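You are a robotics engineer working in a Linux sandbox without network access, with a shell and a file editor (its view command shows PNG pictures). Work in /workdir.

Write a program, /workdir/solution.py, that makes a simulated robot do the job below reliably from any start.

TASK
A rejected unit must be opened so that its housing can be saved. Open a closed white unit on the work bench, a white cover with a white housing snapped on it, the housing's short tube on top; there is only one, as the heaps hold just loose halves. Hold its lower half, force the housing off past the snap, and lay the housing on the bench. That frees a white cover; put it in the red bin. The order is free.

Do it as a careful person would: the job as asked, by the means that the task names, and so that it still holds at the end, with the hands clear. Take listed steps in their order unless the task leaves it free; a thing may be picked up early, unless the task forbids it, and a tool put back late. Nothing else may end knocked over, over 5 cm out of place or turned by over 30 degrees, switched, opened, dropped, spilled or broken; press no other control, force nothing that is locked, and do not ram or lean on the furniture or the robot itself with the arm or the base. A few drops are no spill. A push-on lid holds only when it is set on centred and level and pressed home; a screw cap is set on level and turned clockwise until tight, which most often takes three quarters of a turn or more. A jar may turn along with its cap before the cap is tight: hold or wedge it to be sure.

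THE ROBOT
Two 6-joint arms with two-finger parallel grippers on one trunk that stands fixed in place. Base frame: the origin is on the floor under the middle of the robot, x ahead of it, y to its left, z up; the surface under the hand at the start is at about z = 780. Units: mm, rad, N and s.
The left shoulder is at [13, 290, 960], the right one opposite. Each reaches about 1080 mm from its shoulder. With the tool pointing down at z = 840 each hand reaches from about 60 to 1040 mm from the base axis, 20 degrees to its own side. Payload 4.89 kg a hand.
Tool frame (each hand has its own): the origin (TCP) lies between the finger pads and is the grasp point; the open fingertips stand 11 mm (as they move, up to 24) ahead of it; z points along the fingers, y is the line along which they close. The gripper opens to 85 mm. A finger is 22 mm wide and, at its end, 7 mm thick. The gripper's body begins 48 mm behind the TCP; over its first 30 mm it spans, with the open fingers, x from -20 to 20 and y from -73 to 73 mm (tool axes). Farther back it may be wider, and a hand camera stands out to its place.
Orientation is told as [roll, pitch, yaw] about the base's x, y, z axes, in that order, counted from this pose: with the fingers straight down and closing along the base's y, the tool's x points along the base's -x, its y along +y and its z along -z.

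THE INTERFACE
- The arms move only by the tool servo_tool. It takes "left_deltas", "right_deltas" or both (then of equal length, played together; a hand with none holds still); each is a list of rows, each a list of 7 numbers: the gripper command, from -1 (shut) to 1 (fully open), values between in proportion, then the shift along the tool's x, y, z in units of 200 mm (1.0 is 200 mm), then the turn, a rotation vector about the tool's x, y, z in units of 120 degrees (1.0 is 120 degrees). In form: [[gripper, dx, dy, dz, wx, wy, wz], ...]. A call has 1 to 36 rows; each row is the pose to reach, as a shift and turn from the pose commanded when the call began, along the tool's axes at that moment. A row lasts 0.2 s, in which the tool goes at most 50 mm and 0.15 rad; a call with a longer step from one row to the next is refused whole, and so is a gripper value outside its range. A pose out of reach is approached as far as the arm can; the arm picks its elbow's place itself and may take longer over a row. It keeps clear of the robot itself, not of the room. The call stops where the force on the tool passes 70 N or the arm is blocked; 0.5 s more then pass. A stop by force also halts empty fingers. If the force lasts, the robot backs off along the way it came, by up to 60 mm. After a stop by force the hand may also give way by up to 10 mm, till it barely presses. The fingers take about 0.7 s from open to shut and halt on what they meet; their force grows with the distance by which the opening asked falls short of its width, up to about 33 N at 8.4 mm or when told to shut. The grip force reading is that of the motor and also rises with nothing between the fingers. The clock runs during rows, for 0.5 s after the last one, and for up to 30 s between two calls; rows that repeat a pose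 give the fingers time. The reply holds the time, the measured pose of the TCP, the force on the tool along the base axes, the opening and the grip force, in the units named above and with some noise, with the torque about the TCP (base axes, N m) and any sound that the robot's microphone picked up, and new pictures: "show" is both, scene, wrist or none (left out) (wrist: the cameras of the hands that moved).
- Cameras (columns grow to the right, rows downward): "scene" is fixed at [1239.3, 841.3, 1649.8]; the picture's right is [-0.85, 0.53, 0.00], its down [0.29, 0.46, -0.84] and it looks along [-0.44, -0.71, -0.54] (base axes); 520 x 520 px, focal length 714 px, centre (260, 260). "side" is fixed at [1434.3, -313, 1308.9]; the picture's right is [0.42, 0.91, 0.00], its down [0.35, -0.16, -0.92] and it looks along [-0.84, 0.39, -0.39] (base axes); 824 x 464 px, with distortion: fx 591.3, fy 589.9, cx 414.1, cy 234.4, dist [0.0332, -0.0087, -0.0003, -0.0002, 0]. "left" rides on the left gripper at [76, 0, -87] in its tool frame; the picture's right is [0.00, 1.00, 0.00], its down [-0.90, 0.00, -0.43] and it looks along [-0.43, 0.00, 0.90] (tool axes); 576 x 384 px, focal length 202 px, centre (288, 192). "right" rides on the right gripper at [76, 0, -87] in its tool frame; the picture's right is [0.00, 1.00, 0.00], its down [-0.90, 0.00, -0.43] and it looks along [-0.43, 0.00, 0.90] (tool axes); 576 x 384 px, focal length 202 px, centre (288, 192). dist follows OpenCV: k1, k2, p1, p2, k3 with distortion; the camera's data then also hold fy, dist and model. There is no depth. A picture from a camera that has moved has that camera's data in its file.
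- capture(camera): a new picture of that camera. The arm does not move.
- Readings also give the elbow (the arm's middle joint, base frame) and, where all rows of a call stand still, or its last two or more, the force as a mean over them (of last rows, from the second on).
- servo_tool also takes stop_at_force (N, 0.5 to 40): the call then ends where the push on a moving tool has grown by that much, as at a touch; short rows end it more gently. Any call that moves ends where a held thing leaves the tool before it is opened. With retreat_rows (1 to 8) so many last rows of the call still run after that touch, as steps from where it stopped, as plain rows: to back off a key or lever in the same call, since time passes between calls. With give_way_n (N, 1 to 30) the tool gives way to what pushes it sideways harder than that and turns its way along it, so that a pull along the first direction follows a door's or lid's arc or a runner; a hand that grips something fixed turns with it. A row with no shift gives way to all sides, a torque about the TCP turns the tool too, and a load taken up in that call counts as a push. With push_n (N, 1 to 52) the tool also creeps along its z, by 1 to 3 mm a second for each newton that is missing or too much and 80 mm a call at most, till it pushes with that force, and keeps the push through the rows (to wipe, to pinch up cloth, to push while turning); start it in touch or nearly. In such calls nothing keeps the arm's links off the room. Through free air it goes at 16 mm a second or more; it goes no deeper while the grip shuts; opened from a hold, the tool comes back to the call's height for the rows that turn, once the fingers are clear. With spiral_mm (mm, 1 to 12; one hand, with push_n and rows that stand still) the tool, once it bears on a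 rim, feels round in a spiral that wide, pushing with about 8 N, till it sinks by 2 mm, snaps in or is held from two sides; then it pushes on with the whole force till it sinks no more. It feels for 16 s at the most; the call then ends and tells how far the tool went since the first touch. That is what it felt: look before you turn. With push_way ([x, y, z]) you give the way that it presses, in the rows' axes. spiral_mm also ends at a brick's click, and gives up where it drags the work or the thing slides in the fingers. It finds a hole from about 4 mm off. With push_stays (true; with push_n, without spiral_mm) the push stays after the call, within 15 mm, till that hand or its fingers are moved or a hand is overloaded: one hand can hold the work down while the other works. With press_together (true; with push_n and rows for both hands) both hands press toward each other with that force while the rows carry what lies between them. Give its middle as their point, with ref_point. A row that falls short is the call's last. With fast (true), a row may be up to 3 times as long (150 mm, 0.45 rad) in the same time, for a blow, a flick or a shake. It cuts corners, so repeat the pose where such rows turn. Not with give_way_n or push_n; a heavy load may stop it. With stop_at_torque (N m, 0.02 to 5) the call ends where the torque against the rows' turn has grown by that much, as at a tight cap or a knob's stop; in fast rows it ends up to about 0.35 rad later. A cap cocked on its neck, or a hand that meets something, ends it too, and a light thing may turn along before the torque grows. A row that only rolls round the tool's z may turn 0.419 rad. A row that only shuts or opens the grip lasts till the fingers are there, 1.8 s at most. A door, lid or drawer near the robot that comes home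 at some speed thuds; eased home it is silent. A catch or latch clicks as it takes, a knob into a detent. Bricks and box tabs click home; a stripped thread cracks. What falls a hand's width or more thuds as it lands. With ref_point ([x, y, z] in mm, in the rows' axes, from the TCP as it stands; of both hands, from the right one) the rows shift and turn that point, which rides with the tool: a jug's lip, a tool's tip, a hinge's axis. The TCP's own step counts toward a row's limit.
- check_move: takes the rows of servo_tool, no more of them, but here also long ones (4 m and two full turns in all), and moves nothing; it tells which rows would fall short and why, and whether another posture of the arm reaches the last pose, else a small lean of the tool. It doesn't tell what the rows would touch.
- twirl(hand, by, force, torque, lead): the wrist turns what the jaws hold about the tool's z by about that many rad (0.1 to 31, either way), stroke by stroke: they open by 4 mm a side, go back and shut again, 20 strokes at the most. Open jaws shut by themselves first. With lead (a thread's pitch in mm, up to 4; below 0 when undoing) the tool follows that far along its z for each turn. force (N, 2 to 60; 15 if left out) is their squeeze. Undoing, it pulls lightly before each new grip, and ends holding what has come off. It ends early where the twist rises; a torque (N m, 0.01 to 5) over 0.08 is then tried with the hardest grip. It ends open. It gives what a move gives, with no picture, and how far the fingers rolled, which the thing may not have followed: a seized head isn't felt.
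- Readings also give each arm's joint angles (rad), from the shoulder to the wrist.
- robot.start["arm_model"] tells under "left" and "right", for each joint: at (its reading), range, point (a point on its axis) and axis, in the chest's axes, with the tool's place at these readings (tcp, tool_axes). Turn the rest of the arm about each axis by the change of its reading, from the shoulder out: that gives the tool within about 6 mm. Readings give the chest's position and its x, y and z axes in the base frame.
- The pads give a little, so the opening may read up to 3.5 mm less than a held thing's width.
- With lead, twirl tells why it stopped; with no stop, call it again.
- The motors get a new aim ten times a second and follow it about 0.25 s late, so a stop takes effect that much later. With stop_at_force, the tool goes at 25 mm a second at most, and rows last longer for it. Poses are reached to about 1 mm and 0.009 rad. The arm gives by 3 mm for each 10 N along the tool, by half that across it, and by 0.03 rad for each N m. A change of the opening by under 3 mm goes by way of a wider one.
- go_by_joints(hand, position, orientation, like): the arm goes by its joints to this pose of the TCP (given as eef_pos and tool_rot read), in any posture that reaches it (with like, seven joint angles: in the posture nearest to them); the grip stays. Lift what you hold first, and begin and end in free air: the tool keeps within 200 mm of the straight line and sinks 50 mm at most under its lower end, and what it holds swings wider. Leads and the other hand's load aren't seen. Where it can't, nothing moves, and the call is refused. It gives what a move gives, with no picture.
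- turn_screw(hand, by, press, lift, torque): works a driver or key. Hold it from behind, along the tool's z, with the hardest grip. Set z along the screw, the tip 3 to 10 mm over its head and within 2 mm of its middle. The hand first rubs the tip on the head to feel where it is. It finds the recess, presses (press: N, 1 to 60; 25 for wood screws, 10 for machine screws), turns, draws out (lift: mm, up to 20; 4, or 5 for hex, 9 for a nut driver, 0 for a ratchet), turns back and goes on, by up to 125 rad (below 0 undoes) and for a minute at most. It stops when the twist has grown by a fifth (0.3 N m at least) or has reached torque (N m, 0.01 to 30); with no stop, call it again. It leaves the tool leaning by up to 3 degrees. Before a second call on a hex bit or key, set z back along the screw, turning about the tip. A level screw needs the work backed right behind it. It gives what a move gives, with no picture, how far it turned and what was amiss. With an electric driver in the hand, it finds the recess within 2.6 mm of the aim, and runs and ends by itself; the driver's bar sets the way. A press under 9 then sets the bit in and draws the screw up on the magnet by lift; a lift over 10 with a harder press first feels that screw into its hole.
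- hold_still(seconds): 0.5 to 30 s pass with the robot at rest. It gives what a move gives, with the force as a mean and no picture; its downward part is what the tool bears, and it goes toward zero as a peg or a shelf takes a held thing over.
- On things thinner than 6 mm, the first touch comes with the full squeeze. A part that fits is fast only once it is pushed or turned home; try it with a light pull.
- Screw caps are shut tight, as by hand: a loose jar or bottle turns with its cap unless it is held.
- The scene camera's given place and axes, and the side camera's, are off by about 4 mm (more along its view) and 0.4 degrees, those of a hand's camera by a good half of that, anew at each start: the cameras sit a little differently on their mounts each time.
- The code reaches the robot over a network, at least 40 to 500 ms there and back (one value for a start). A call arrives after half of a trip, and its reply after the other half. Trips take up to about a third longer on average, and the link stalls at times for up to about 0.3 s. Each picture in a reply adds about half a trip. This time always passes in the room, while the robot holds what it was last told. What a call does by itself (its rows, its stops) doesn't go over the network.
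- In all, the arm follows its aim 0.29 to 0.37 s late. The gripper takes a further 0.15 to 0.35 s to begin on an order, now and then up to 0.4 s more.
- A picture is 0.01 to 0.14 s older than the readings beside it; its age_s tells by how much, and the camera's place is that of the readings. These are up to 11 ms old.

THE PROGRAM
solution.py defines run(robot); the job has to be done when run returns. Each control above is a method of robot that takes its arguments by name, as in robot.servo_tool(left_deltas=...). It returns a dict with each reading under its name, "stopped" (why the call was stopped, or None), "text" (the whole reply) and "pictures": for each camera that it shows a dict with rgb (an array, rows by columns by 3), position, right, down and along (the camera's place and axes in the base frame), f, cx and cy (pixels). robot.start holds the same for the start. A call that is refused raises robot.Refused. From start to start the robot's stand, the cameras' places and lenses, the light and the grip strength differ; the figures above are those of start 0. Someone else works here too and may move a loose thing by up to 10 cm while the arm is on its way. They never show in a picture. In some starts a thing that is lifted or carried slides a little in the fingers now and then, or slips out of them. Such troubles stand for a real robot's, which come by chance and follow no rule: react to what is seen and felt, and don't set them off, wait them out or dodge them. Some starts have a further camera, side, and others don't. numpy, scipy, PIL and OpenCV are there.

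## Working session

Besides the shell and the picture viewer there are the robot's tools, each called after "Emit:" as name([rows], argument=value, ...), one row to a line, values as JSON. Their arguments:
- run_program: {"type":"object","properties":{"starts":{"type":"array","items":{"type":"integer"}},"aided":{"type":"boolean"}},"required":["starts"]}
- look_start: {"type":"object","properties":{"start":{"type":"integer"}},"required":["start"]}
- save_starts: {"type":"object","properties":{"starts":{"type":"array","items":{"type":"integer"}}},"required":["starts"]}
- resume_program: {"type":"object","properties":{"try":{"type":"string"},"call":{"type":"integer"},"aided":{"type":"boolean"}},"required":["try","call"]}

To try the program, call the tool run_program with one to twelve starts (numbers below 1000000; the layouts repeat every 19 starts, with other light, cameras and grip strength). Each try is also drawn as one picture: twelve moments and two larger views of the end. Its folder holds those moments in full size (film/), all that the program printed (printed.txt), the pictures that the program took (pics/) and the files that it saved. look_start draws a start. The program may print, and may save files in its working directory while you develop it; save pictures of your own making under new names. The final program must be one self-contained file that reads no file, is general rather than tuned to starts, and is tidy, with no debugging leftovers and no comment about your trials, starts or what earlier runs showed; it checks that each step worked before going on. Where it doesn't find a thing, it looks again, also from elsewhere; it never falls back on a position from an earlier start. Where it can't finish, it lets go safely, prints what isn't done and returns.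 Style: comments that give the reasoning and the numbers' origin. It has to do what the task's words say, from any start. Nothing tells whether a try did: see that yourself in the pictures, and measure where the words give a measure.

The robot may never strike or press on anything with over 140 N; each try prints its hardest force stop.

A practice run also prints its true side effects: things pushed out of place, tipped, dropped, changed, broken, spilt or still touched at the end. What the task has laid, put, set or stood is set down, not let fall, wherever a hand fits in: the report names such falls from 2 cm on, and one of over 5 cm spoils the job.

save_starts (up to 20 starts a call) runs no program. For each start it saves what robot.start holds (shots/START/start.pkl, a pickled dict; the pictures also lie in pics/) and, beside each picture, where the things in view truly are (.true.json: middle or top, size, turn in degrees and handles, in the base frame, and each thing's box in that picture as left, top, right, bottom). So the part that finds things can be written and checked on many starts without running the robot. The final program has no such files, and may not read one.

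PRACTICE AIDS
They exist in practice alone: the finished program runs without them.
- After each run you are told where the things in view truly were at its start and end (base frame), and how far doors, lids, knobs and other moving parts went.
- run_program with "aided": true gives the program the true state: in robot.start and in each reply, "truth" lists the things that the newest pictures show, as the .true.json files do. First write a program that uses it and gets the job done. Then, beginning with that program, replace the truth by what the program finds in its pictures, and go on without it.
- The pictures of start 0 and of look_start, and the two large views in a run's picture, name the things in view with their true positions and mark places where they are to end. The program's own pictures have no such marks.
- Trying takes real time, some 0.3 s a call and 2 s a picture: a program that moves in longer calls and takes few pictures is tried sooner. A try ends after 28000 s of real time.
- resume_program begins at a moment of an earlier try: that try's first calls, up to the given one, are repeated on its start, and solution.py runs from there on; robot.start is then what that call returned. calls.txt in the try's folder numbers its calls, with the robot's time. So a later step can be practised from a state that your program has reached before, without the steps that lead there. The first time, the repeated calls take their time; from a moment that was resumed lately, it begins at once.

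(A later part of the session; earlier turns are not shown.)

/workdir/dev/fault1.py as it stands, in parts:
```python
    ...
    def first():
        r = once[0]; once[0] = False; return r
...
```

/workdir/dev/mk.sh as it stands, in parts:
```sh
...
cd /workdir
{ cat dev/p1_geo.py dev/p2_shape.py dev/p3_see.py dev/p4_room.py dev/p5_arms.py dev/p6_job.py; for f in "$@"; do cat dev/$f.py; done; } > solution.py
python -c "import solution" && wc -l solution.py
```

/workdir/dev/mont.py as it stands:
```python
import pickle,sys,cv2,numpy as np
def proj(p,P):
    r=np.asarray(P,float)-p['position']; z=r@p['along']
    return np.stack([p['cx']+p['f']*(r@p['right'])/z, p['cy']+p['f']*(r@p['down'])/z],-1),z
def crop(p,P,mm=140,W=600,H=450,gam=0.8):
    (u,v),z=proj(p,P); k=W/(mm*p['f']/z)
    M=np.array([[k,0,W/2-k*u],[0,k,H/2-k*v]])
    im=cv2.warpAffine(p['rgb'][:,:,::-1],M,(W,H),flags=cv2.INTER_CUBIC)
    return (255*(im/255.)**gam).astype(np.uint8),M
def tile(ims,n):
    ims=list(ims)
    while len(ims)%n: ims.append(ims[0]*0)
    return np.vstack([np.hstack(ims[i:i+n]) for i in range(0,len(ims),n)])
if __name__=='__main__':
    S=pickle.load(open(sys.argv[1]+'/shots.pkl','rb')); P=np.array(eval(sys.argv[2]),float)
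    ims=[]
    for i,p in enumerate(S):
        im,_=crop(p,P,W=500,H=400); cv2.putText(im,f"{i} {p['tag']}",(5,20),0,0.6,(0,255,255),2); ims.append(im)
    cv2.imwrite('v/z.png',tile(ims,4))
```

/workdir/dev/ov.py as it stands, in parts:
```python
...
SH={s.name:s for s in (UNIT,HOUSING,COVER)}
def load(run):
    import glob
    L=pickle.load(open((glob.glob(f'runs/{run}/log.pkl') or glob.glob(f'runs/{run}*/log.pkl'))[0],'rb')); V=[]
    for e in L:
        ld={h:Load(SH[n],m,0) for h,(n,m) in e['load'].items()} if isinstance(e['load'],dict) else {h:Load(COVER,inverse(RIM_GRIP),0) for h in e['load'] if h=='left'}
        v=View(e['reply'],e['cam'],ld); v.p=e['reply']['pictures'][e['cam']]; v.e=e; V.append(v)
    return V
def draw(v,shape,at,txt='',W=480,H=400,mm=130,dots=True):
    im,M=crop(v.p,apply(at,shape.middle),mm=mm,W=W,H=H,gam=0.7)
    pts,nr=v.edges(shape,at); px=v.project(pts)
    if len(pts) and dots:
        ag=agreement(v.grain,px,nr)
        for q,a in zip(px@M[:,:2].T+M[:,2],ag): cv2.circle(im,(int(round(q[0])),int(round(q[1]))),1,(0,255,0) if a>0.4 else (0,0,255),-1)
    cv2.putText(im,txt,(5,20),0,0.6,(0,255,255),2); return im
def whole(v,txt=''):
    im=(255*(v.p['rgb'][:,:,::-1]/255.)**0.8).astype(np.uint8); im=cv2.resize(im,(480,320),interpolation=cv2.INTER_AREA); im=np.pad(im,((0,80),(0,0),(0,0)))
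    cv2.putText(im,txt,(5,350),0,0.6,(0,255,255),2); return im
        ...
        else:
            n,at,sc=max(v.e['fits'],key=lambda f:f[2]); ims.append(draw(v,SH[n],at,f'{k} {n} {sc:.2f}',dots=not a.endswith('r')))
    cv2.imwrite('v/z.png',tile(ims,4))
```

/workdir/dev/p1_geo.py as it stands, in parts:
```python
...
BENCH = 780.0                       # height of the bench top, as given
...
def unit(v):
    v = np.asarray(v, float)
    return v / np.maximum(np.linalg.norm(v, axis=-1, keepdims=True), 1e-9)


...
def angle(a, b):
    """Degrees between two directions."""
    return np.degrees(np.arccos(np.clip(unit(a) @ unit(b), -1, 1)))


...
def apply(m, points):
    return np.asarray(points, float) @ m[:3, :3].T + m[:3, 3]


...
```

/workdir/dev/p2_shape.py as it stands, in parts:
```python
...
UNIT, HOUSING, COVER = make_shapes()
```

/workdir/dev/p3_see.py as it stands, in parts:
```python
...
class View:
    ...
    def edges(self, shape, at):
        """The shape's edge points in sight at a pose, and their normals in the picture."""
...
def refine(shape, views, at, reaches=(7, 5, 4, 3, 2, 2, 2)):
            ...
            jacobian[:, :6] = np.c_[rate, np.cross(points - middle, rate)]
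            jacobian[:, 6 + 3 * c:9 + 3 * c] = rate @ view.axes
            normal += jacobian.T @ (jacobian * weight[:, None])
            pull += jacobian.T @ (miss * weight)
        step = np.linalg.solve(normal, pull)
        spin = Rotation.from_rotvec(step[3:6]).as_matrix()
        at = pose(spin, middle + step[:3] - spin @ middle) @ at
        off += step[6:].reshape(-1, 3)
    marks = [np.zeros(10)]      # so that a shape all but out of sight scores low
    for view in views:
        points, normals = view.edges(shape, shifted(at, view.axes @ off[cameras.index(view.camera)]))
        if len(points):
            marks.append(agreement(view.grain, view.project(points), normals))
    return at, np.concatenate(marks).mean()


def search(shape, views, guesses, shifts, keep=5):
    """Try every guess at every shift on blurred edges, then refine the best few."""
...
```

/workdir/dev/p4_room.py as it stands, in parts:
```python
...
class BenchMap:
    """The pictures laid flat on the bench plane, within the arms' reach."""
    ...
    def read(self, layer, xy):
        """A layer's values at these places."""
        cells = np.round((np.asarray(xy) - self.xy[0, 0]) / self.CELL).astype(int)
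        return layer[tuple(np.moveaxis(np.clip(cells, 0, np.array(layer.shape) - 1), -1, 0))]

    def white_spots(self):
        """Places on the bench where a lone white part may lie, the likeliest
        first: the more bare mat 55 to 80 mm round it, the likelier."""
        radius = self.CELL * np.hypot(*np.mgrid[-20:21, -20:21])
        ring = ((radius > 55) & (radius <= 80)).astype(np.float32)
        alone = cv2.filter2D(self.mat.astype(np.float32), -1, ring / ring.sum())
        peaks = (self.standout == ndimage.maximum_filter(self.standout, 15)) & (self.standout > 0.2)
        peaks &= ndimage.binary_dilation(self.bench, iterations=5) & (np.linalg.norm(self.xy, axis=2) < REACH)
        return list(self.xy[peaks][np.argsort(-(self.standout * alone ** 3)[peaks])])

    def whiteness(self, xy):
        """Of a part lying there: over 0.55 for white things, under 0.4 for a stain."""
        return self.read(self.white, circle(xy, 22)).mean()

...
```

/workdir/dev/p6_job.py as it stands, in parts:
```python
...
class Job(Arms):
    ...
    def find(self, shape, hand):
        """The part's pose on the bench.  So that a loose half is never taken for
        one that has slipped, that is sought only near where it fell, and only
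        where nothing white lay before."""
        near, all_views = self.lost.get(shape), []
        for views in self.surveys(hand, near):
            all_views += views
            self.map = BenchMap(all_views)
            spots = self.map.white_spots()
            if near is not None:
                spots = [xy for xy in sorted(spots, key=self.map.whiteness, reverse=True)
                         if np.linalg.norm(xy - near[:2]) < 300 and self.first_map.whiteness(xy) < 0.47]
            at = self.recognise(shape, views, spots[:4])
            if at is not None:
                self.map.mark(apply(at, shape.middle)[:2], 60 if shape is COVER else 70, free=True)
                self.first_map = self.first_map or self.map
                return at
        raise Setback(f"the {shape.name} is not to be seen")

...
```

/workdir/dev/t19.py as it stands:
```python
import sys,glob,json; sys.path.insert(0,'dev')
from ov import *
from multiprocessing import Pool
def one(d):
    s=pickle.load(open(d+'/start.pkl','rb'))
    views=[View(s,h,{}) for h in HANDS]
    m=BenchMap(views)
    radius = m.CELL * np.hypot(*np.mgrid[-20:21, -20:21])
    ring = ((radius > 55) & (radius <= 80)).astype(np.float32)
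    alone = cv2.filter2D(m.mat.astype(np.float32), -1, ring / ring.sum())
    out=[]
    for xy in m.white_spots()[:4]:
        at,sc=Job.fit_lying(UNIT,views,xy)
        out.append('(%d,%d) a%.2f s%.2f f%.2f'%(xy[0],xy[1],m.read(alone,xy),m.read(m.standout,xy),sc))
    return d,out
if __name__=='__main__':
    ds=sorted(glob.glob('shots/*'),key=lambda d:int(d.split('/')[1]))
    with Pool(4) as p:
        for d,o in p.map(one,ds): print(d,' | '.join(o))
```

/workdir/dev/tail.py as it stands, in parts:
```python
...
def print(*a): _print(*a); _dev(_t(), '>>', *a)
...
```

```bash
cd /workdir; for s in 26 30; do echo == $s; grep -v '^ *[0-9.]* \(find_bin\|plan_bin\|white_in\|pushed\|touch\)' runs/028_start$s/dev.txt | cut -c1-200 | sed -n 7,40p; done
```

```text
== 26
 36.6 check_hold right True off [-2.5 -0.6  4.3] rot [-1.2  3.3 -1.6]
 54.5 fingers left 64.1
 54.5 miss 4.4 tcp [ -0.3   8.9 -47.7]
 55.9  step R [ 0.2  3.  -3.2] L [-0.1 -3.3  3.1] T [-1. -1. -2.] open 64.1 25.5 grip 20.8 d [  0.9 -41.6  29.4] None
 57.2  step R [ 0.5  7.3 -7.4] L [-0.5 -7.2  6.8] T [-7.  0. -3.] open 64.1 25.5 grip 20.4 d [  0.9 -41.8  29.8] None
 58.6  step R [  0.5  10.9 -10.8] L [ -0.3 -11.4  10.7] T [-18.  -2.  -5.] open 64.1 25.5 grip 21.1 d [  0.3 -41.7  29.8] None
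 59.9  step R [-0.2 -0.3 -0.3] L [ 0.2 -0.1 -0.2] T [-1. -1.  0.] open 64.1 25.5 grip 21.0 d [  2.1 -51.7  41.2] pop
 59.9 pull pop True
 63.4 lost {'cover': array([579.7,  97.8, 839.3])} stopped in row 6 (left hand): the held thing left the tool; the commanded pose is now the measured one
 63.4 >> Setback: the cover slipped out of the left hand
 63.4 search housing v[5] 0.65 [581.6 -38.5 895.2] n[  0.6 -70.7  70.8] u[100.    1.3   0.4]
 63.4 check_hold right True off [ 1.7 -1.7 -1.9] rot [-0.1 -0.  -0.9]
 71.3 lower_onto right True 1.9
 74.9 search housing v[6] 0.64 [ 580.5 -109.7  816.4] n[ -0.4  -0.6 100. ] u[99.8  6.9  0.4]
 74.9 search housing v[6] 0.64 [ 580.5 -109.7  816.3] n[ -0.2  -0.6 100. ] u[99.8  7.   0.2]
 74.9 search cover v[6] 0.43 [ 582.1 -108.1  827.7] n[ 4.7  8.  99.6] u[99.3 10.3 -5.5]
 92.0 search cover v[8, 9] 0.41 [839.1 118.1 825.9] n[ 28.5 -11.8  95.1] u[-94.6 -19.5  25.9]
100.6 search cover v[10] 0.50 [917.8 139.6 805.7] n[46.4 -0.9 88.6] u[ 70.2 -60.6 -37.4]
118.8 search cover v[13, 14] 0.36 [823.2  87.5 838.6] n[23.1  6.5 97.1] u[-95.6  19.7  21.5]
132.0 >> Setback: the cover is not to be seen
147.1 search cover v[17, 18] 0.39 [839.7 117.8 825.9] n[ 28.3 -13.8  94.9] u[-94.2 -22.3  24.9]
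156.4 search cover v[19] 0.36 [873.   80.9 812.4] n[10.8 -1.9 99.4] u[-98.7 -12.   10.5]
156.4 search cover v[19] 0.50 [897.7 140.  816.4] n[46.4 -1.3 88.6] u[ 68.3 -63.1 -36.7]
167.7 >> Setback: the cover is no longer where it was
177.8 search cover v[21, 22] 0.37 [835.7 116.1 828.7] n[ 19.8 -23.2  95.2] u[-96.  -24.2  14.1]
185.7 search cover v[23] 0.42 [784.7 106.7 863. ] n[17.3 -1.3 98.5] u[ 97.8 -11.9 -17.3]
185.7 search cover v[23] 0.36 [799.3 135.3 855.4] n[17.3  4.3 98.4] u[ 95.4 -25.4 -15.7]
201.1 search cover v[26, 27] 0.58 [875.4 149.6 792.1] n[56.9 -0.7 82.2] u[ 58.7 -69.7 -41.2]
217.1 >> Setback: the cover is no longer where it was
227.6 search cover v[29, 30] 0.41 [837.2 117.6 827. ] n[ 27.8 -13.8  95.1] u[-94.3 -22.7  24.3]
234.5 search cover v[31] 0.60 [863.9 118.3 835.2] n[46.4 -2.6 88.5] u[ 77.8 -46.5 -42.2]
234.5 search cover v[31] 0.36 [790.4 132.4 859.3] n[15.6 -2.5 98.7] u[ 98.7  -2.7 -15.7]
234.5 search cover v[31] 0.33 [799.2 152.9 776.2] n[29.9 15.9 94.1] u[ 88.9  31.3 -33.5]
246.3 >> Setback: the cover is no longer where it was
== 30
 38.1 check_hold right True off [-2.5  3.   1.3] rot [ 0.9  1.9 -0.7]
 56.4 fingers left 64.2
 56.4 miss 2.0 tcp [  0.6   9.9 -48.1]
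 57.7  step R [-2.8  2.6 -5.1] L [ 2.5 -2.9  4.8] T [-4.  4.  9.] open 64.2 25.7 grip 22.7 d [  0.2 -43.   27.4] None
 59.0  step R [-2.4  7.6 -8.6] L [ 2.3 -7.5  8.4] T [-14.   6.  13.] open 64.2 25.7 grip 22.2 d [  0.4 -43.3  27.2] None
 60.3  step R [ 0.  -0.3 -0.2] L [0.1 0.1 0.1] T [ 1. -1.  3.] open 64.2 25.7 grip 22.2 d [  3.4 -50.7  36.6] pop
 60.3 pull pop True
 64.1 lost {'cover': array([519.7,  97.4, 841. ])} stopped in row 6 (left hand): the held thing left the tool; the commanded pose is now the measured one
 64.1 >> Setback: the cover slipped out of the left hand
 64.1 search housing v[5] 0.59 [521.7 -37.2 892.5] n[ -2.7 -71.9  69.5] u[100.   -2.    1.8]
 64.1 check_hold right True off [ 1.6  2.6 -2.9] rot [ 1.7 -1.   0.1]
 71.8 lower_onto right True 3.5
 75.2 search housing v[6] 0.64 [ 520.8 -109.   816.6] n[ -0.4  -0.5 100. ] u[100.   -1.8   0.4]
 75.2 search housing v[6] 0.64 [ 520.9 -109.1  816.6] n[ -0.3  -0.7 100. ] u[100.   -1.8   0.3]
 75.2 search cover v[6] 0.44 [ 520.6 -109.4  825.3] n[ -0.5  -0.8 100. ] u[100.   -1.7   0.5]
 92.3 search cover v[8, 9] 0.35 [790.6 112.4 825.5] n[ 23.4 -16.9  95.7] u[-95.7 -21.4  19.6]
100.4 search cover v[10] 0.47 [851.   90.7 822. ] n[44.2  3.  89.6] u[ 64.2 -70.8 -29.3]
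100.4 search cover v[10] 0.66 [886.2 133.2 804. ] n[44.1 -0.2 89.8] u[ 61.2 -73.1 -30.2]
100.4 search housing v[10] 0.36 [873.2  91.6 779.8] n[ 3.3  4.9 99.8] u[99.9 -1.8 -3.3]
112.7 >> Setback: the cover is no longer where it was
130.4 search cover v[14] 0.49 [855.2  90.5 820. ] n[44.4  5.6 89.4] u[ 63.9 -72.  -27.2]
130.4 search cover v[14] 0.56 [855.3 139.4 818. ] n[44.7  0.3 89.5] u[ 69.8 -62.7 -34.6]
142.3 >> Setback: the cover is no longer where it was
151.2 search cover v[16, 17] 0.36 [790.8 113.6 824.7] n[ 26.2 -14.8  95.4] u[-94.9 -22.   22.6]
160.2 search cover v[18] 0.38 [796.7  81.8 830.4] n[ 4.9  1.3 99.9] u[-99.9   1.    4.9]
160.2 search cover v[18] 0.44 [825.4 127.2 814.6] n[  8.8 -15.7  98.4] u[-96.1 -27.2   4.2]
160.2 search cover v[18] 0.35 [781.  147.7 788.4] n[ 49.3 -19.2  84.9] u[ 28.1 -88.8 -36.4]
189.9 >> Setback: the cover is not to be seen
203.9 search cover v[25, 26] 0.34 [789.3 112.5 826.3] n[ 21.  -16.8  96.3] u[-96.4 -20.2  17.5]
211.6 search cover v[27] 0.37 [720.7 104.  872.2] n[11.9 -0.7 99.3] u[ 99.   -7.4 -11.9]
211.6 search cover v[27] 0.65 [885.2 130.2 805.6] n[43.9 -0.8 89.8] u[ 53.  -80.5 -26.7]
211.6 search cover v[27] 0.39 [760.2 152.9 771.8] n[22.3 17.1 96. ] u[ 87.2  40.5 -27.5]
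223.8 >> Setback: the cover is no longer where it was
242.1 search cover v[31] 0.39 [719.6 103.9 871.9] n[12.  -0.  99.3] u[ 99.   -8.1 -12. ]
```

```bash
cd /workdir; cat > dev/t20.py <<'EOF'
import sys; sys.path.insert(0,'dev')
from ov import *
ims=[]
for run,near in (('028_start26',(579.7,97.8)),('028_start30',(519.7,97.4))):
    V=load(run); first=BenchMap(V[:2]); m=BenchMap(V[8:10])
    radius = m.CELL * np.hypot(*np.mgrid[-20:21, -20:21])
    ring = ((radius > 55) & (radius <= 80)).astype(np.float32)
    alone = cv2.filter2D(m.mat.astype(np.float32), -1, ring / ring.sum())
    print(run)
    for xy in m.white_spots():
        if np.linalg.norm(xy-near)<300: print(xy,'alone %.2f standout %.2f white %.2f first %.2f'%(m.read(alone,xy),m.read(m.standout,xy),m.whiteness(xy),first.whiteness(xy)))
    ims+=[whole(V[1],run+' 1'),whole(V[0],'0'),whole(V[8],'8'),whole(V[10],'10')]
cv2.imwrite('v/z.png',tile(ims,4))
EOF
python dev/t20.py
```

```text
028_start26
[580.  64.] alone 0.94 standout 0.71 white 0.88 first 0.00
[ 584. -132.] alone 0.89 standout 0.64 white 0.98 first 0.64
[728. 144.] alone 0.73 standout 0.44 white 0.31 first 0.33
[728.  -4.] alone 0.77 standout 0.34 white 0.53 first 0.60
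[764. -72.] alone 0.52 standout 0.38 white 0.67 first 0.74
[852. -12.] alone 0.34 standout 0.23 white 0.14 first 0.12
[832.  72.] alone 0.21 standout 0.43 white 0.35 first 0.07
[832. 132.] alone 0.17 standout 0.43 white 0.35 first 0.08
028_start30
[524.  88.] alone 0.92 standout 0.67 white 0.92 first 0.00
[ 524. -132.] alone 0.88 standout 0.61 white 1.00 first 0.36
[684. 140.] alone 0.72 standout 0.47 white 0.36 first 0.35
[680.  -4.] alone 0.76 standout 0.26 white 0.57 first 0.54
[716. -72.] alone 0.53 standout 0.39 white 0.66 first 0.66
[784.  68.] alone 0.24 standout 0.43 white 0.31 first 0.31
[780. 128.] alone 0.17 standout 0.44 white 0.30 first 0.33
```

View /workdir/v/z.png

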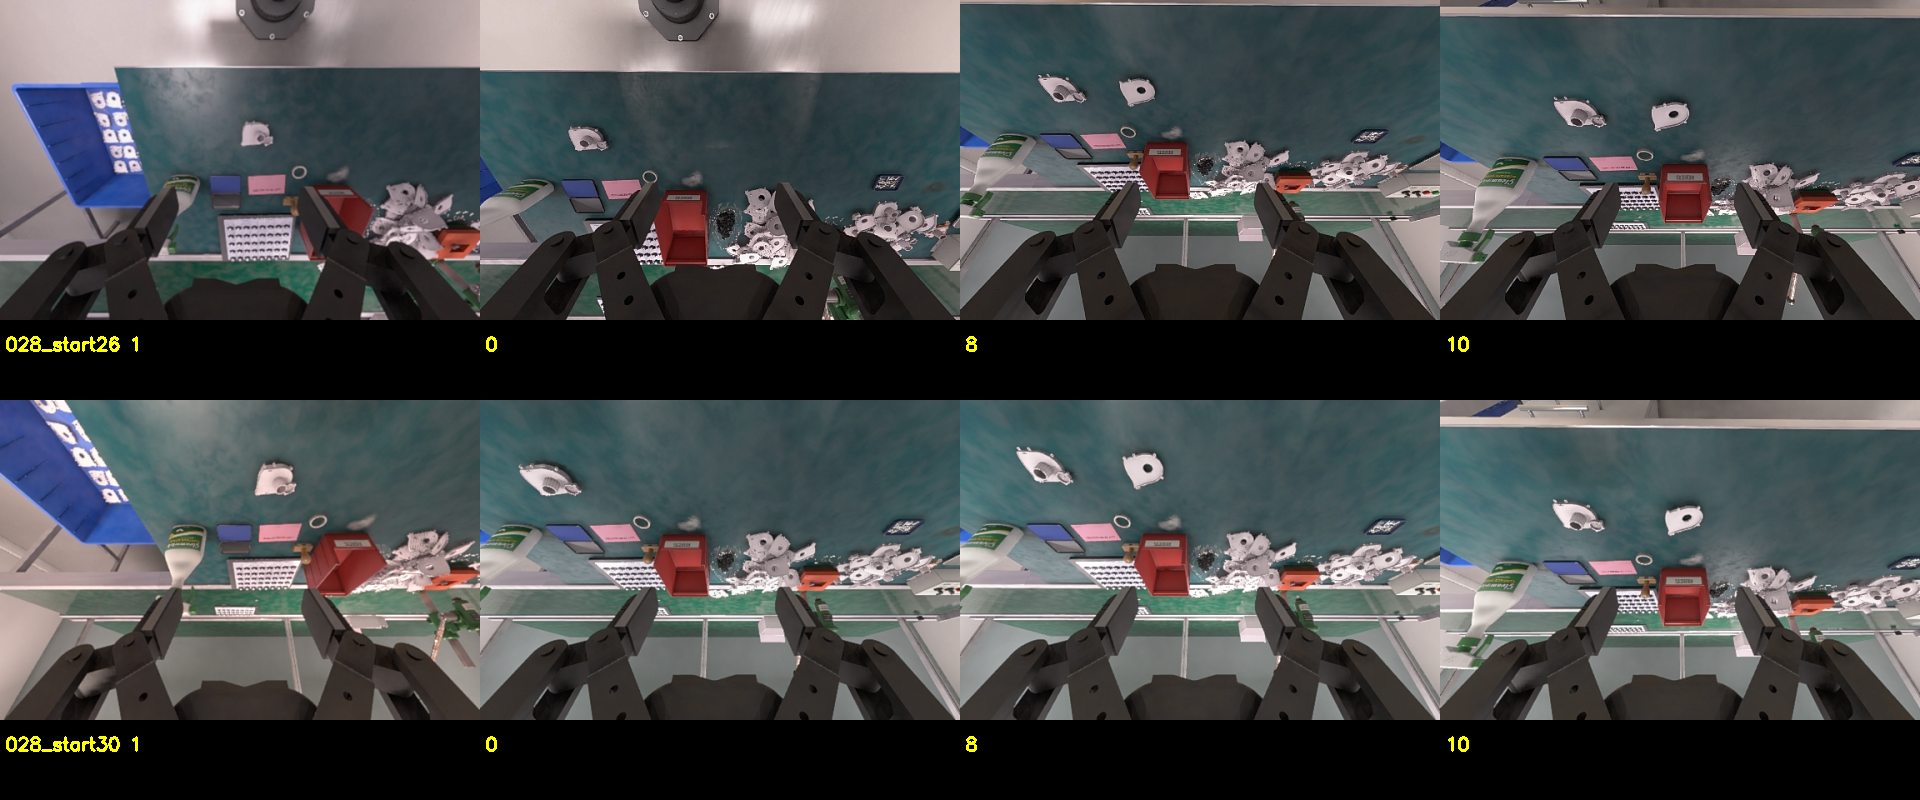

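```bash
cd /workdir; cat > dev/t21.py <<'EOF'
import sys,glob; sys.path.insert(0,'dev')
from ov import *
rows=[]
for d in sorted(glob.glob('runs/01[4-9]*/log.pkl')+glob.glob('runs/02*/log.pkl')):
    L=pickle.load(open(d,'rb'))
    for k,e in enumerate(L):
        if not isinstance(e['load'],dict): continue
        held=[n for n,m in e['load'].values()]
        if held: continue
        for n,at,sc in e['fits']:
            if sc<0.42: continue
            s=SH[n]; h=apply(at,s.points)[:,2].min()-BENCH
            tilt=min(angle(at[2,:3],u) for u in s.rests)
            mid=apply(at,s.middle)
            rows.append((d[5:-8],k,n,sc,h,tilt,mid[0],mid[1]))
pickle.dump(rows,open('/tmp/rows.pkl','wb'))
import collections
for n in SH:
    R=[r for r in rows if r[2]==n]; a=np.array([r[3:6] for r in R])
    print(n,len(R),'h',np.percentile(a[:,1],[0,2,10,50,90,98,100]),'tilt',np.percentile(a[:,2],[50,90,98,100]))
seen=set()
for r in rows:
    if (abs(r[4])>15 or r[5]>18) and (r[0],r[2],round(r[6]/25),round(r[7]/25)) not in seen:
        seen.add((r[0],r[2],round(r[6]/25),round(r[7]/25))); print(r[0],r[1],r[2],'%.2f h%.0f t%.0f (%.0f,%.0f)'%r[3:])
EOF
python dev/t21.py
```

```text
unit 288 h [-30.57  -6.11  -3.61   0.41   3.6    5.43   6.99] tilt [ 1.03  3.07  4.13 13.64]
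housing 100 h [-109.95   -5.13   -4.83    0.12    2.69    3.27    3.37] tilt [ 0.53  1.76  2.83 31.63]
cover 542 h [-49.53 -24.81 -12.83  -0.89   5.     8.91  35.79] tilt [ 5.95 15.4  67.83 88.74]
017_start29 14 cover 0.50 h-22 t7 (732,64)
017_start29 15 cover 0.56 h-15 t14 (728,62)
017_start29 18 cover 0.58 h-16 t12 (624,77)
020_start5 6 cover 0.48 h-10 t22 (530,-122)
021_start0 15 cover 0.49 h-10 t18 (781,22)
021_start0 16 cover 0.49 h-16 t12 (683,-14)
021_start0 19 cover 0.49 h-13 t20 (707,-0)
021_start0 21 cover 0.50 h-16 t13 (680,104)
021_start3 34 cover 0.54 h-15 t12 (759,122)
021_start3 37 cover 0.57 h-15 t13 (678,58)
021_start3 40 cover 0.59 h-16 t14 (695,75)
023_start2 3 unit 0.49 h-31 t14 (1135,-544)
023_start8 75 cover 0.43 h10 t23 (734,110)
025_start0 11 cover 0.53 h2 t67 (804,111)
025_start0 24 cover 0.51 h-3 t82 (816,112)
025_start1 25 cover 0.50 h-18 t18 (745,109)
025_start1 28 cover 0.58 h-15 t13 (643,79)
025_start1 31 cover 0.58 h-16 t12 (568,7)
025_start1 49 cover 0.59 h-16 t12 (567,19)
025_start13 8 cover 0.64 h4 t67 (715,133)
026_start0 11 cover 0.54 h-0 t52 (797,110)
026_start15 11 cover 0.52 h-3 t84 (716,108)
026_start15 14 cover 0.42 h17 t9 (658,91)
026_start7 11 cover 0.55 h-4 t77 (760,96)
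027_start2 16 cover 0.52 h-6 t81 (717,111)
027_start5 26 cover 0.56 h1 t60 (698,79)
027_start5 29 cover 0.60 h-13 t22 (914,111)
027_start5 37 cover 0.64 h-28 t21 (941,105)
027_start5 37 housing 0.46 h-110 t32 (1062,114)
028_start26 10 cover 0.50 h-26 t16 (893,133)
028_start26 19 cover 0.50 h-15 t16 (872,134)
028_start26 26 cover 0.58 h-40 t22 (845,144)
028_start26 55 cover 0.64 h-29 t23 (829,131)
028_start26 60 cover 0.43 h26 t10 (777,99)
028_start30 10 cover 0.66 h-28 t14 (861,127)
028_start30 18 cover 0.44 h-19 t10 (819,143)
028_start30 52 cover 0.42 h36 t9 (716,95)
028_start30 61 cover 0.57 h-17 t15 (837,132)
```

```bash
cd /workdir; cat > dev/t22.py <<'EOF'
import sys,glob,re; sys.path.insert(0,'dev')
from ov import *
from multiprocessing import Pool
def one(d):
    txt=open(d+'/dev.txt').read().split('\n'); out=[]
    if not any('hover cover' in l or 'hover housing' in l for l in txt): return out
    V=load(d[5:]+'/../'+d[5:]); first=BenchMap(V[:2]); last=None
    for l in txt:
        m=re.search(r'search \w+ v\[(\d+), (\d+)\]',l)
        if m and not V[int(m.group(1))].e['load']: last=[int(m.group(1)),int(m.group(2))]
        m=re.search(r'hover (cover|housing) \[([^\]]*)\]',l)
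        if m and last:
            xy=np.array([float(x) for x in m.group(2).split()][:2]); mp=BenchMap([V[i] for i in last])
            sp=mp.white_spots(); near=min(sp,key=lambda s:np.linalg.norm(s-xy))
            others=[(mp.whiteness(s),first.whiteness(s),s) for s in sp if 45<np.linalg.norm(s-xy)<250 and first.whiteness(s)<0.47 and not (abs(s[1]+125)<40 and s[0]<620)]
            o=max(others,key=lambda o:o[0],default=(0,0,(0,0)))
            out.append('%s %s (%.0f,%.0f) d%.0f w%.2f f%.2f | other w%.2f f%.2f (%d,%d)'%(d[5:],m.group(1)[0],*xy,np.linalg.norm(near-xy),mp.whiteness(near),first.whiteness(near),o[0],o[1],*o[2])); last=None
    return out
if __name__=='__main__':
    ds=[d for d in sorted(glob.glob('runs/01[4-9]_*')+glob.glob('runs/02*')) if glob.glob(d+'/log.pkl')]
    with Pool(4) as p: R=sum(p.map(one,ds),[])
    W=[float(re.search(r' w([-\d.]+) f',r).group(1)) for r in R]
    print(len(R),np.percentile(W,[0,5,25,50,100]))
    for r,w in zip(R,W):
        o=float(re.search(r'other w([-\d.]+)',r).group(1)); f=float(re.search(r' w[-\d.]+ f([-\d.]+)',r).group(1))
        if w<0.66 or o>0.42 or f>0.35: print(r)
EOF
python dev/t22.py
```

```text
87 [0.37 0.79 0.89 0.94 1.14]
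017_start29 c (728,64) d12 w0.98 f0.00 | other w0.48 f0.46 (832,72)
017_start29 c (623,79) d7 w1.02 f0.00 | other w0.44 f0.42 (836,72)
020_start1 c (596,119) d17 w0.94 f0.00 | other w0.51 f0.46 (836,128)
020_start2 h (526,-115) d23 w0.82 f0.66 | other w0.10 f0.46 (688,-4)
020_start3 c (698,156) d22 w0.95 f0.00 | other w0.57 f0.08 (780,-4)
020_start3 c (744,124) d5 w0.89 f0.02 | other w0.59 f0.08 (780,-4)
020_start3 c (792,202) d10 w0.79 f0.00 | other w0.62 f0.08 (780,-4)
020_start3 c (716,276) d9 w0.80 f0.00 | other w0.47 f-0.13 (908,180)
020_start3 c (763,293) d18 w0.94 f0.00 | other w0.47 f0.01 (896,120)
021_start0 c (783,26) d7 w0.86 f0.07 | other w0.92 f0.42 (624,-132)
021_start0 c (684,-13) d18 w0.89 f0.00 | other w0.92 f0.42 (624,-132)
021_start0 c (681,104) d13 w0.85 f0.00 | other w0.92 f0.42 (624,-132)
021_start12 c (590,126) d15 w0.89 f0.00 | other w0.58 f0.42 (728,-4)
021_start3 c (669,159) d23 w0.92 f0.00 | other w0.58 f0.08 (780,-4)
021_start3 c (785,111) d12 w0.89 f0.08 | other w0.58 f0.08 (780,-4)
021_start3 c (685,82) d6 w0.96 f0.00 | other w0.58 f0.08 (780,-4)
021_start3 c (755,126) d11 w0.93 f-0.01 | other w0.60 f0.08 (780,-4)
021_start3 c (758,123) d9 w0.94 f-0.01 | other w0.59 f0.08 (780,-4)
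021_start3 c (676,59) d8 w0.99 f0.00 | other w0.57 f0.08 (780,-4)
021_start3 c (694,76) d10 w0.98 f0.00 | other w0.50 f0.09 (892,72)
021_start6 c (634,134) d17 w0.93 f0.00 | other w0.59 f0.45 (784,-4)
021_start6 c (668,113) d9 w0.94 f0.00 | other w0.55 f0.28 (780,4)
021_start6 c (708,102) d5 w0.99 f0.00 | other w0.58 f0.28 (780,4)
021_start6 c (755,109) d10 w0.91 f0.01 | other w0.46 f0.08 (892,72)
021_start6 c (656,90) d10 w0.95 f0.00 | other w0.54 f0.28 (780,4)
021_start6 c (658,90) d8 w0.97 f0.00 | other w0.56 f0.28 (780,4)
022_start1 h (572,-117) d19 w1.04 f0.40 | other w0.29 f0.30 (436,-312)
022_start1 h (574,-155) d17 w1.03 f0.44 | other w0.27 f0.23 (440,-312)
022_start2 h (518,-158) d23 w0.78 f0.38 | other w0.00 f0.00 (0,0)
022_start2 h (518,-158) d21 w0.72 f0.44 | other w0.16 f0.46 (688,-4)
022_start3 h (572,-112) d20 w1.04 f0.00 | other w0.58 f0.08 (780,-4)
022_start5 h (519,-130) d14 w0.81 f0.42 | other w0.00 f0.00 (0,0)
025_start1 c (646,75) d6 w1.06 f0.00 | other w0.44 f0.45 (832,128)
025_start1 c (645,77) d6 w1.03 f0.00 | other w0.49 f0.45 (832,128)
026_start15 c (669,89) d57 w0.37 f0.37 | other w0.38 f0.38 (784,68)
026_start7 c (721,78) d23 w1.04 f0.00 | other w0.45 f-0.02 (840,72)
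027_start1 c (701,172) d14 w0.96 f0.02 | other w0.50 f0.30 (852,132)
027_start1 c (751,142) d11 w0.93 f0.06 | other w0.54 f0.38 (848,68)
027_start1 c (646,135) d11 w1.14 f0.00 | other w0.52 f0.30 (852,132)
028_start10 c (685,129) d3 w1.01 f0.00 | other w0.52 f0.08 (840,132)
028_start10 c (666,147) d6 w1.02 f0.00 | other w0.49 f0.13 (836,132)
```

```bash
cd /workdir; cat > dev/t23.py <<'EOF'
import sys,glob,re; sys.path.insert(0,'dev')
from ov import *
from multiprocessing import Pool
def one(d):
    txt=open(d+'/dev.txt').read().split('\n'); out=[]
    V=load(d[5:]+'/../'+d[5:]); last=None; firstdone=False
    for l in txt:
        m=re.search(r'search \w+ v\[(\d+)\]',l)
        if m: last=int(m.group(1))
        m=re.search(r'hover (\w+) \[([^\]]*)\]',l)
        if m and last:
            xy=np.array([float(x) for x in m.group(2).split()][:2])
            for tag,vs in ([('first',V[:2])] if not firstdone else [])+[('close '+m.group(1),[V[last]])]:
                mp=BenchMap(vs); sp=mp.white_spots()
                if not sp: out.append((tag,d[5:],-1,-1,-1)); continue
                near=min(sp,key=lambda s:np.linalg.norm(s-xy))
                o=max([mp.whiteness(s) for s in sp if 60<np.linalg.norm(s-xy)<150 and s[0]>680],default=0)
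                out.append((tag,d[5:],np.linalg.norm(near-xy),mp.whiteness(near),o))
            firstdone=True
    return out
if __name__=='__main__':
    ds=[d for d in sorted(glob.glob('runs/01[4-9]_*')+glob.glob('runs/02*')) if glob.glob(d+'/log.pkl')]
    with Pool(4) as p: R=sum(p.map(one,ds),[])
    for t in sorted({r[0] for r in R}):
        a=np.array([r[2:] for r in R if r[0]==t]); print(t,len(a),'d',np.percentile(a[:,0],[50,95,100]),'w',np.percentile(a[:,1],[0,5,25,50,100]),'other',np.percentile(a[:,2],[50,95,100]))
    for r in R:
        if r[3]<0.68 or r[2]>40: print(r[0],r[1],np.array(r[2:]))
EOF
python dev/t23.py
```

```text
close cover 74 d [10.83 18.92 23.92] w [0.79 0.8  0.89 0.95 1.19] other [0.19 0.75 0.9 ]
close housing 15 d [18.06 21.32 21.8 ] w [0.79 0.8  0.83 0.86 1.  ] other [0. 0. 0.]
close unit 79 d [17.11 21.34 21.48] w [0.86 0.89 0.92 0.93 1.03] other [0.   0.   0.12]
first 64 d [22.75 26.09 28.53] w [0.85 0.88 1.02 1.08 1.15] other [0. 0. 0.]
```

```bash
cd /workdir; python - <<'EOF'
import sys; sys.path.insert(0,'dev')
from ov import *
ims=[]
for run,k in (('028_start30',10),('028_start26',55),('028_start30',61),('027_start5',37)):
    V=load(run); v=V[k]
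    n,at,sc=max([f for f in v.e['fits'] if f[0]=='cover'],key=lambda f:f[2]); print(len(v.edges(COVER,at)[0]))
    ims.append(draw(v,SH[n],at,f'{k} {n} {sc:.2f}',mm=200))
cv2.imwrite('v/z.png',tile(ims,4))
EOF
```

```text
386
387
395
384
```

View /workdir/v/z.png

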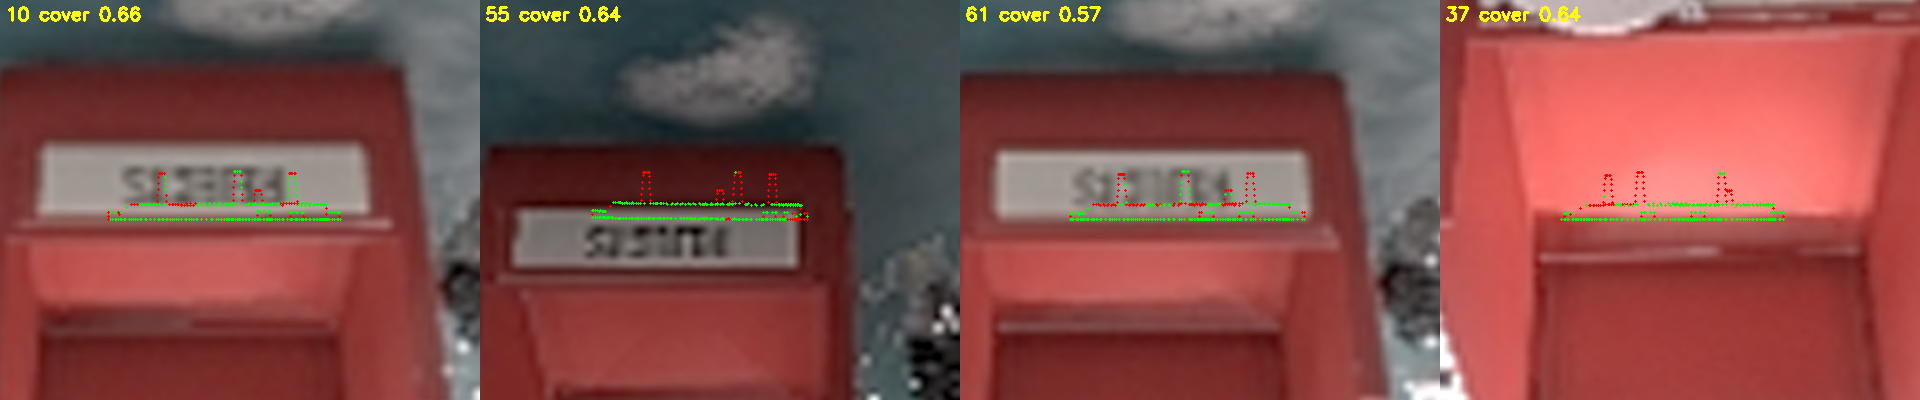

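```bash
cd /workdir; python - <<'EOF'
import sys,glob; sys.path.insert(0,'dev')
from ov import *
rows=[]
for d in sorted(glob.glob('runs/01[4-9]*/log.pkl')+glob.glob('runs/02*/log.pkl')):
    L=pickle.load(open(d,'rb'))
    fits={}
    for k,e in enumerate(L):
        if not isinstance(e['load'],dict): continue
        eye=np.array(e['reply']['pictures'][e['cam']]['position'])
        for n,at,sc in e['fits']:
            if sc<(0.25 if e['load'] else 0.42): continue
            f=abs(unit(eye-apply(at,SH[n].middle))@at[:3,2])
            key=(n,round(sc,6)); fits[key]=max(fits.get(key,(0,)),(f,k,bool(e['load']),tuple(apply(at,SH[n].middle))))
    rows+=[(d[5:-8],n,sc,*v) for (n,sc),v in fits.items()]
for n in SH:
    for held in (False,True):
        a=np.array([r[3] for r in rows if r[1]==n and r[5]==held]); print(n,held,len(a),np.percentile(a,[0,1,5,25,50]))
for r in rows:
    if r[3]<0.4: print(r[0],r[1],'sc %.2f face %.2f v%d'%r[2:5],r[5],np.array(r[6]).round())
EOF
```

```text
unit False 208 [0.   0.64 0.69 0.83 0.92]
unit True 95 [0.65 0.69 0.81 0.83 0.83]
housing False 78 [0.01 0.58 0.79 0.91 0.92]
housing True 174 [0.79 0.81 0.81 0.83 0.92]
cover False 425 [0.01 0.01 0.08 0.78 0.94]
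cover True 164 [0.61 0.61 0.62 0.69 0.91]
023_start2 unit sc 0.49 face 0.00 v3 False [1135. -544.  779.]
027_start5 cover sc 0.60 face 0.02 v29 False [914. 111. 782.]
027_start5 cover sc 0.64 face 0.02 v37 False [941. 105. 768.]
027_start5 housing sc 0.46 face 0.01 v37 False [1062.  114.  713.]
027_start5 cover sc 0.59 face 0.01 v44 False [938. 111. 769.]
028_start26 cover sc 0.50 face 0.01 v10 False [893. 133. 769.]
028_start26 cover sc 0.50 face 0.01 v19 False [872. 134. 780.]
028_start26 cover sc 0.58 face 0.02 v27 False [845. 144. 760.]
028_start26 cover sc 0.60 face 0.01 v31 False [840. 112. 798.]
028_start26 cover sc 0.51 face 0.02 v35 False [821. 134. 808.]
028_start26 cover sc 0.42 face 0.02 v39 False [843. 138. 795.]
028_start26 cover sc 0.57 face 0.02 v43 False [892. 127. 772.]
028_start26 cover sc 0.55 face 0.02 v47 False [859. 146. 750.]
028_start26 cover sc 0.64 face 0.02 v56 False [829. 131. 771.]
028_start26 cover sc 0.43 face 0.33 v60 False [777.  99. 819.]
028_start26 cover sc 0.42 face 0.33 v64 False [778.  99. 819.]
028_start30 cover sc 0.47 face 0.01 v10 False [826.  83. 786.]
028_start30 cover sc 0.66 face 0.02 v10 False [861. 127. 768.]
028_start30 cover sc 0.49 face 0.01 v14 False [830.  82. 784.]
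028_start30 cover sc 0.56 face 0.01 v14 False [831. 132. 781.]
028_start30 cover sc 0.65 face 0.02 v27 False [859. 125. 769.]
028_start30 cover sc 0.55 face 0.01 v40 False [826. 129. 785.]
028_start30 cover sc 0.49 face 0.02 v44 False [800. 136. 797.]
028_start30 cover sc 0.62 face 0.02 v48 False [853. 128. 772.]
028_start30 cover sc 0.42 face 0.34 v52 False [716.  95. 828.]
028_start30 cover sc 0.45 face 0.01 v61 False [808.  84. 794.]
028_start30 cover sc 0.57 face 0.01 v61 False [837. 132. 778.]
```

```bash
cd /workdir; python - <<'EOF'
import re
def sub(p,a,b):
    s=open(p).read(); assert s.count(a)==1,(p,a,s.count(a)); open(p,'w').write(s.replace(a,b))
sub('dev/p3_see.py','''    marks = [np.zeros(10)]      # so that a shape all but out of sight scores low
''','''    if all(abs(angle(view.eye - middle, at[:3, 2]) - 90) < 20 for view in views):
        return at, 0.0          # seen edge-on, a flat part would match any straight edge
    marks = [np.zeros(10)]      # so that a shape all but out of sight scores low
''')
sub('dev/p4_room.py','''        return list(self.xy[peaks][np.argsort(-(self.standout * alone ** 3)[peaks])])

    def whiteness(self, xy):
        """Of a part lying there: over 0.55 for white things, under 0.4 for a stain."""
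''','''        spots = self.xy[peaks][np.argsort(-(self.standout * alone ** 3)[peaks])]
        return [xy for xy in spots if self.whiteness(xy) > 0.6]

    def whiteness(self, xy):
        """Of a part-sized patch: 0.7 to 1.2 on a part, about 0.35 on a stain or label."""
''')
sub('dev/p6_job.py','''                spots = [xy for xy in sorted(spots, key=self.map.whiteness, reverse=True)
                         if np.linalg.norm(xy - near[:2]) < 300 and self.first_map.whiteness(xy) < 0.47]
''','''                spots = [xy for xy in spots
                         if np.linalg.norm(xy - near[:2]) < 300 and self.first_map.whiteness(xy) < 0.5]
''')
sub('dev/p6_job.py','self.first_map = self.first_map or self.map','self.first_map = self.first_map or copy.deepcopy(self.map)')
sub('dev/p1_geo.py','import collections\n','import collections\nimport copy\n')
EOF
grep -n "mark(" dev/p6_job.py; time python dev/t19.py | cut -c1-120
```

```text
56:            bench_map.mark(apply(at, HOUSING.middle)[:2], 55, free=False)
127:                self.map.mark(apply(at, shape.middle)[:2], 60 if shape is COVER else 70, free=True)
275:            self.map.mark(place[:2], 90, free=False)
shots/0 (656,-168) a0.87 s0.60 f0.52 | (820,-144) a0.54 s0.45 f0.29 | (816,-72) a0.56 s0.39 f0.25 | (852,356) a0.57 s0.3
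shots/1 (604,-168) a0.91 s0.71 f0.55 | (872,552) a0.55 s0.54 f0.23 | (804,348) a0.57 s0.43 f0.26 | (772,-148) a0.55 s0.4
shots/2 (556,-164) a0.89 s0.60 f0.51 | (816,556) a0.56 s0.69 f0.23 | (760,364) a0.56 s0.40 f0.32 | (728,-144) a0.54 s0.3
shots/3 (656,-164) a0.89 s0.68 f0.53 | (824,-144) a0.54 s0.45 f0.29 | (852,348) a0.54 s0.39 f0.28 | (820,-84) a0.42 s0.4
shots/4 (604,-168) a0.90 s0.62 f0.58 | (800,352) a0.61 s0.44 f0.30 | (772,-144) a0.55 s0.48 f0.31 | (768,-76) a0.56 s0.4
shots/5 (552,-164) a0.96 s0.60 f0.56 | (752,356) a0.57 s0.54 f0.35 | (680,0) a0.77 s0.20 f0.20 | (720,-136) a0.56 s0.41 
shots/6 (656,-168) a0.89 s0.62 f0.52 | (824,-144) a0.54 s0.48 f0.26 | (852,352) a0.56 s0.39 f0.29 | (820,-72) a0.55 s0.4
shots/7 (604,-160) a0.89 s0.62 f0.53 | (804,348) a0.57 s0.41 f0.31 | (772,-140) a0.51 s0.43 f0.29 | (772,-96) a0.43 s0.4
shots/8 (552,-164) a0.92 s0.63 f0.56 | (820,552) a0.54 s0.71 f0.19 | (756,352) a0.57 s0.49 f0.30 | (908,-236) a0.33 s0.4
shots/9 (660,-164) a0.86 s0.68 f0.54 | (856,356) a0.58 s0.39 f0.29 | (824,-144) a0.53 s0.45 f0.36 | (820,-80) a0.43 s0.4
shots/10 (600,-164) a0.89 s0.62 f0.54 | (724,0) a0.82 s0.24 f0.20 | (860,560) a0.60 s0.59 f0.22 | (804,356) a0.56 s0.48 
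shots/11 (552,-164) a0.92 s0.59 f0.59 | (812,560) a0.59 s0.65 f0.21 | (680,4) a0.77 s0.25 f0.16 | (752,356) a0.58 s0.42 
shots/12 (604,-168) a0.89 s0.63 f0.55 | (732,4) a0.78 s0.25 f0.22 | (772,-148) a0.53 s0.47 f0.27 | (804,356) a0.56 s0.39
shots/13 (552,-160) a0.90 s0.63 f0.59 | (792,-376) a0.65 s0.58 f0.16 | (756,348) a0.58 s0.51 f0.28 | (716,-88) a0.60 s0.
shots/14 (604,-168) a0.91 s0.66 f0.54 | (772,-148) a0.55 s0.48 f0.24 | (800,352) a0.58 s0.40 f0.28 | (876,552) a0.51 s0.
shots/15 (556,-168) a0.91 s0.59 f0.58 | (824,548) a0.51 s0.74 f0.22 | (756,348) a0.55 s0.51 f0.32 | (724,-144) a0.55 s0.
shots/16 (552,-168) a0.86 s0.60 f0.58 | (724,-132) a0.59 s0.53 f0.25 | (680,4) a0.79 s0.22 f0.17 | (748,360) a0.61 s0.44
shots/17 (556,-164) a0.91 s0.64 f0.57 | (820,560) a0.54 s0.68 f0.26 | (756,356) a0.57 s0.49 f0.30 | (724,-144) a0.54 s0.
shots/18 (552,-168) a0.90 s0.65 f0.58 | (824,556) a0.54 s0.70 f0.19 | (720,-148) a0.54 s0.46 f0.26 | (720,-64) a0.56 s0.
real	1m20.975s
user	2m21.753s
sys	0m3.627s
```

```bash
cd /workdir; python - <<'EOF'
import glob,re,pickle,collections
import numpy as np
by=collections.defaultdict(list)
for d in sorted(glob.glob('runs/0*/dev.txt')):
    b=d[5:8]; st=int(re.search(r'start(\d+)',d).group(1))
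    if int(b)<13: continue
    L=open(d).read().split('\n'); ev=[]; tp=None
    for i,l in enumerate(L):
        m=re.match(r' *([\d.]+) fingers left 6',l)
        if m: tp=float(m.group(1))
        m=re.match(r' *([\d.]+) lost (\{.*\}) (.*)',l)
        if m:
            nxt=' '.join(L[i+1:i+3]); 
            w=re.search(r'the (\w+) slipped',nxt); w=w.group(1) if w else 'late'
            p=re.search(r"'%s': array\(\[([^\]]*)\]"%w,m.group(2))
            ev.append(w[0]+('(%s)'%','.join('%.0f'%float(x) for x in p.group(1).split(',')[1:]) if p else ''))
    by[b].append('%d%s'%(st,':'+''.join(ev) if ev else ''))
for b,v in by.items(): print(b,' '.join(v))
EOF
```

```text
013 10:c(121,905) 11:c(99,885)c(111,884) 12:c(100,838) 2 6 9
014 10
015 6
016 6
017 19 20 21 22 23 24 25 26 27:c(13,830) 28 29:c(117,905) 30
018 20
019 20
020 0 1 2:h(-116,848) 3 4 5 7 8
021 0 12:c(98,841) 15 3:c(126,821) 6:c(100,842)c(90,819) 9:c(131,871)c(120,877)
022 0 1:c(114,908) 2:c(113,904)h(-158,826) 3:c(142,868) 4 5:h(-220,828)
023 0 1:c(139,906) 2 3:c(111,906) 4 5:c(151,834) 6:u(6,848)c(116,904) 7 8:c(97,842)c(110,881)c(108,885) 9:u(-20,872)u(90,857)
024 8
025 0 1:ll 13 14 15 2:c(99,896) 4 7
026 0 13 14 15 4 7
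027 1:c(106,916)c(173,871) 2:ll 3:c(97,893) 5:u(-33,843)c(14,831)c(10,829)c(9,830)c(103,899)
028 10:c(101,885)c(114,886)c(130,868) 26:c(98,839) 30:c(97,841) 5:llc(125,906)
```

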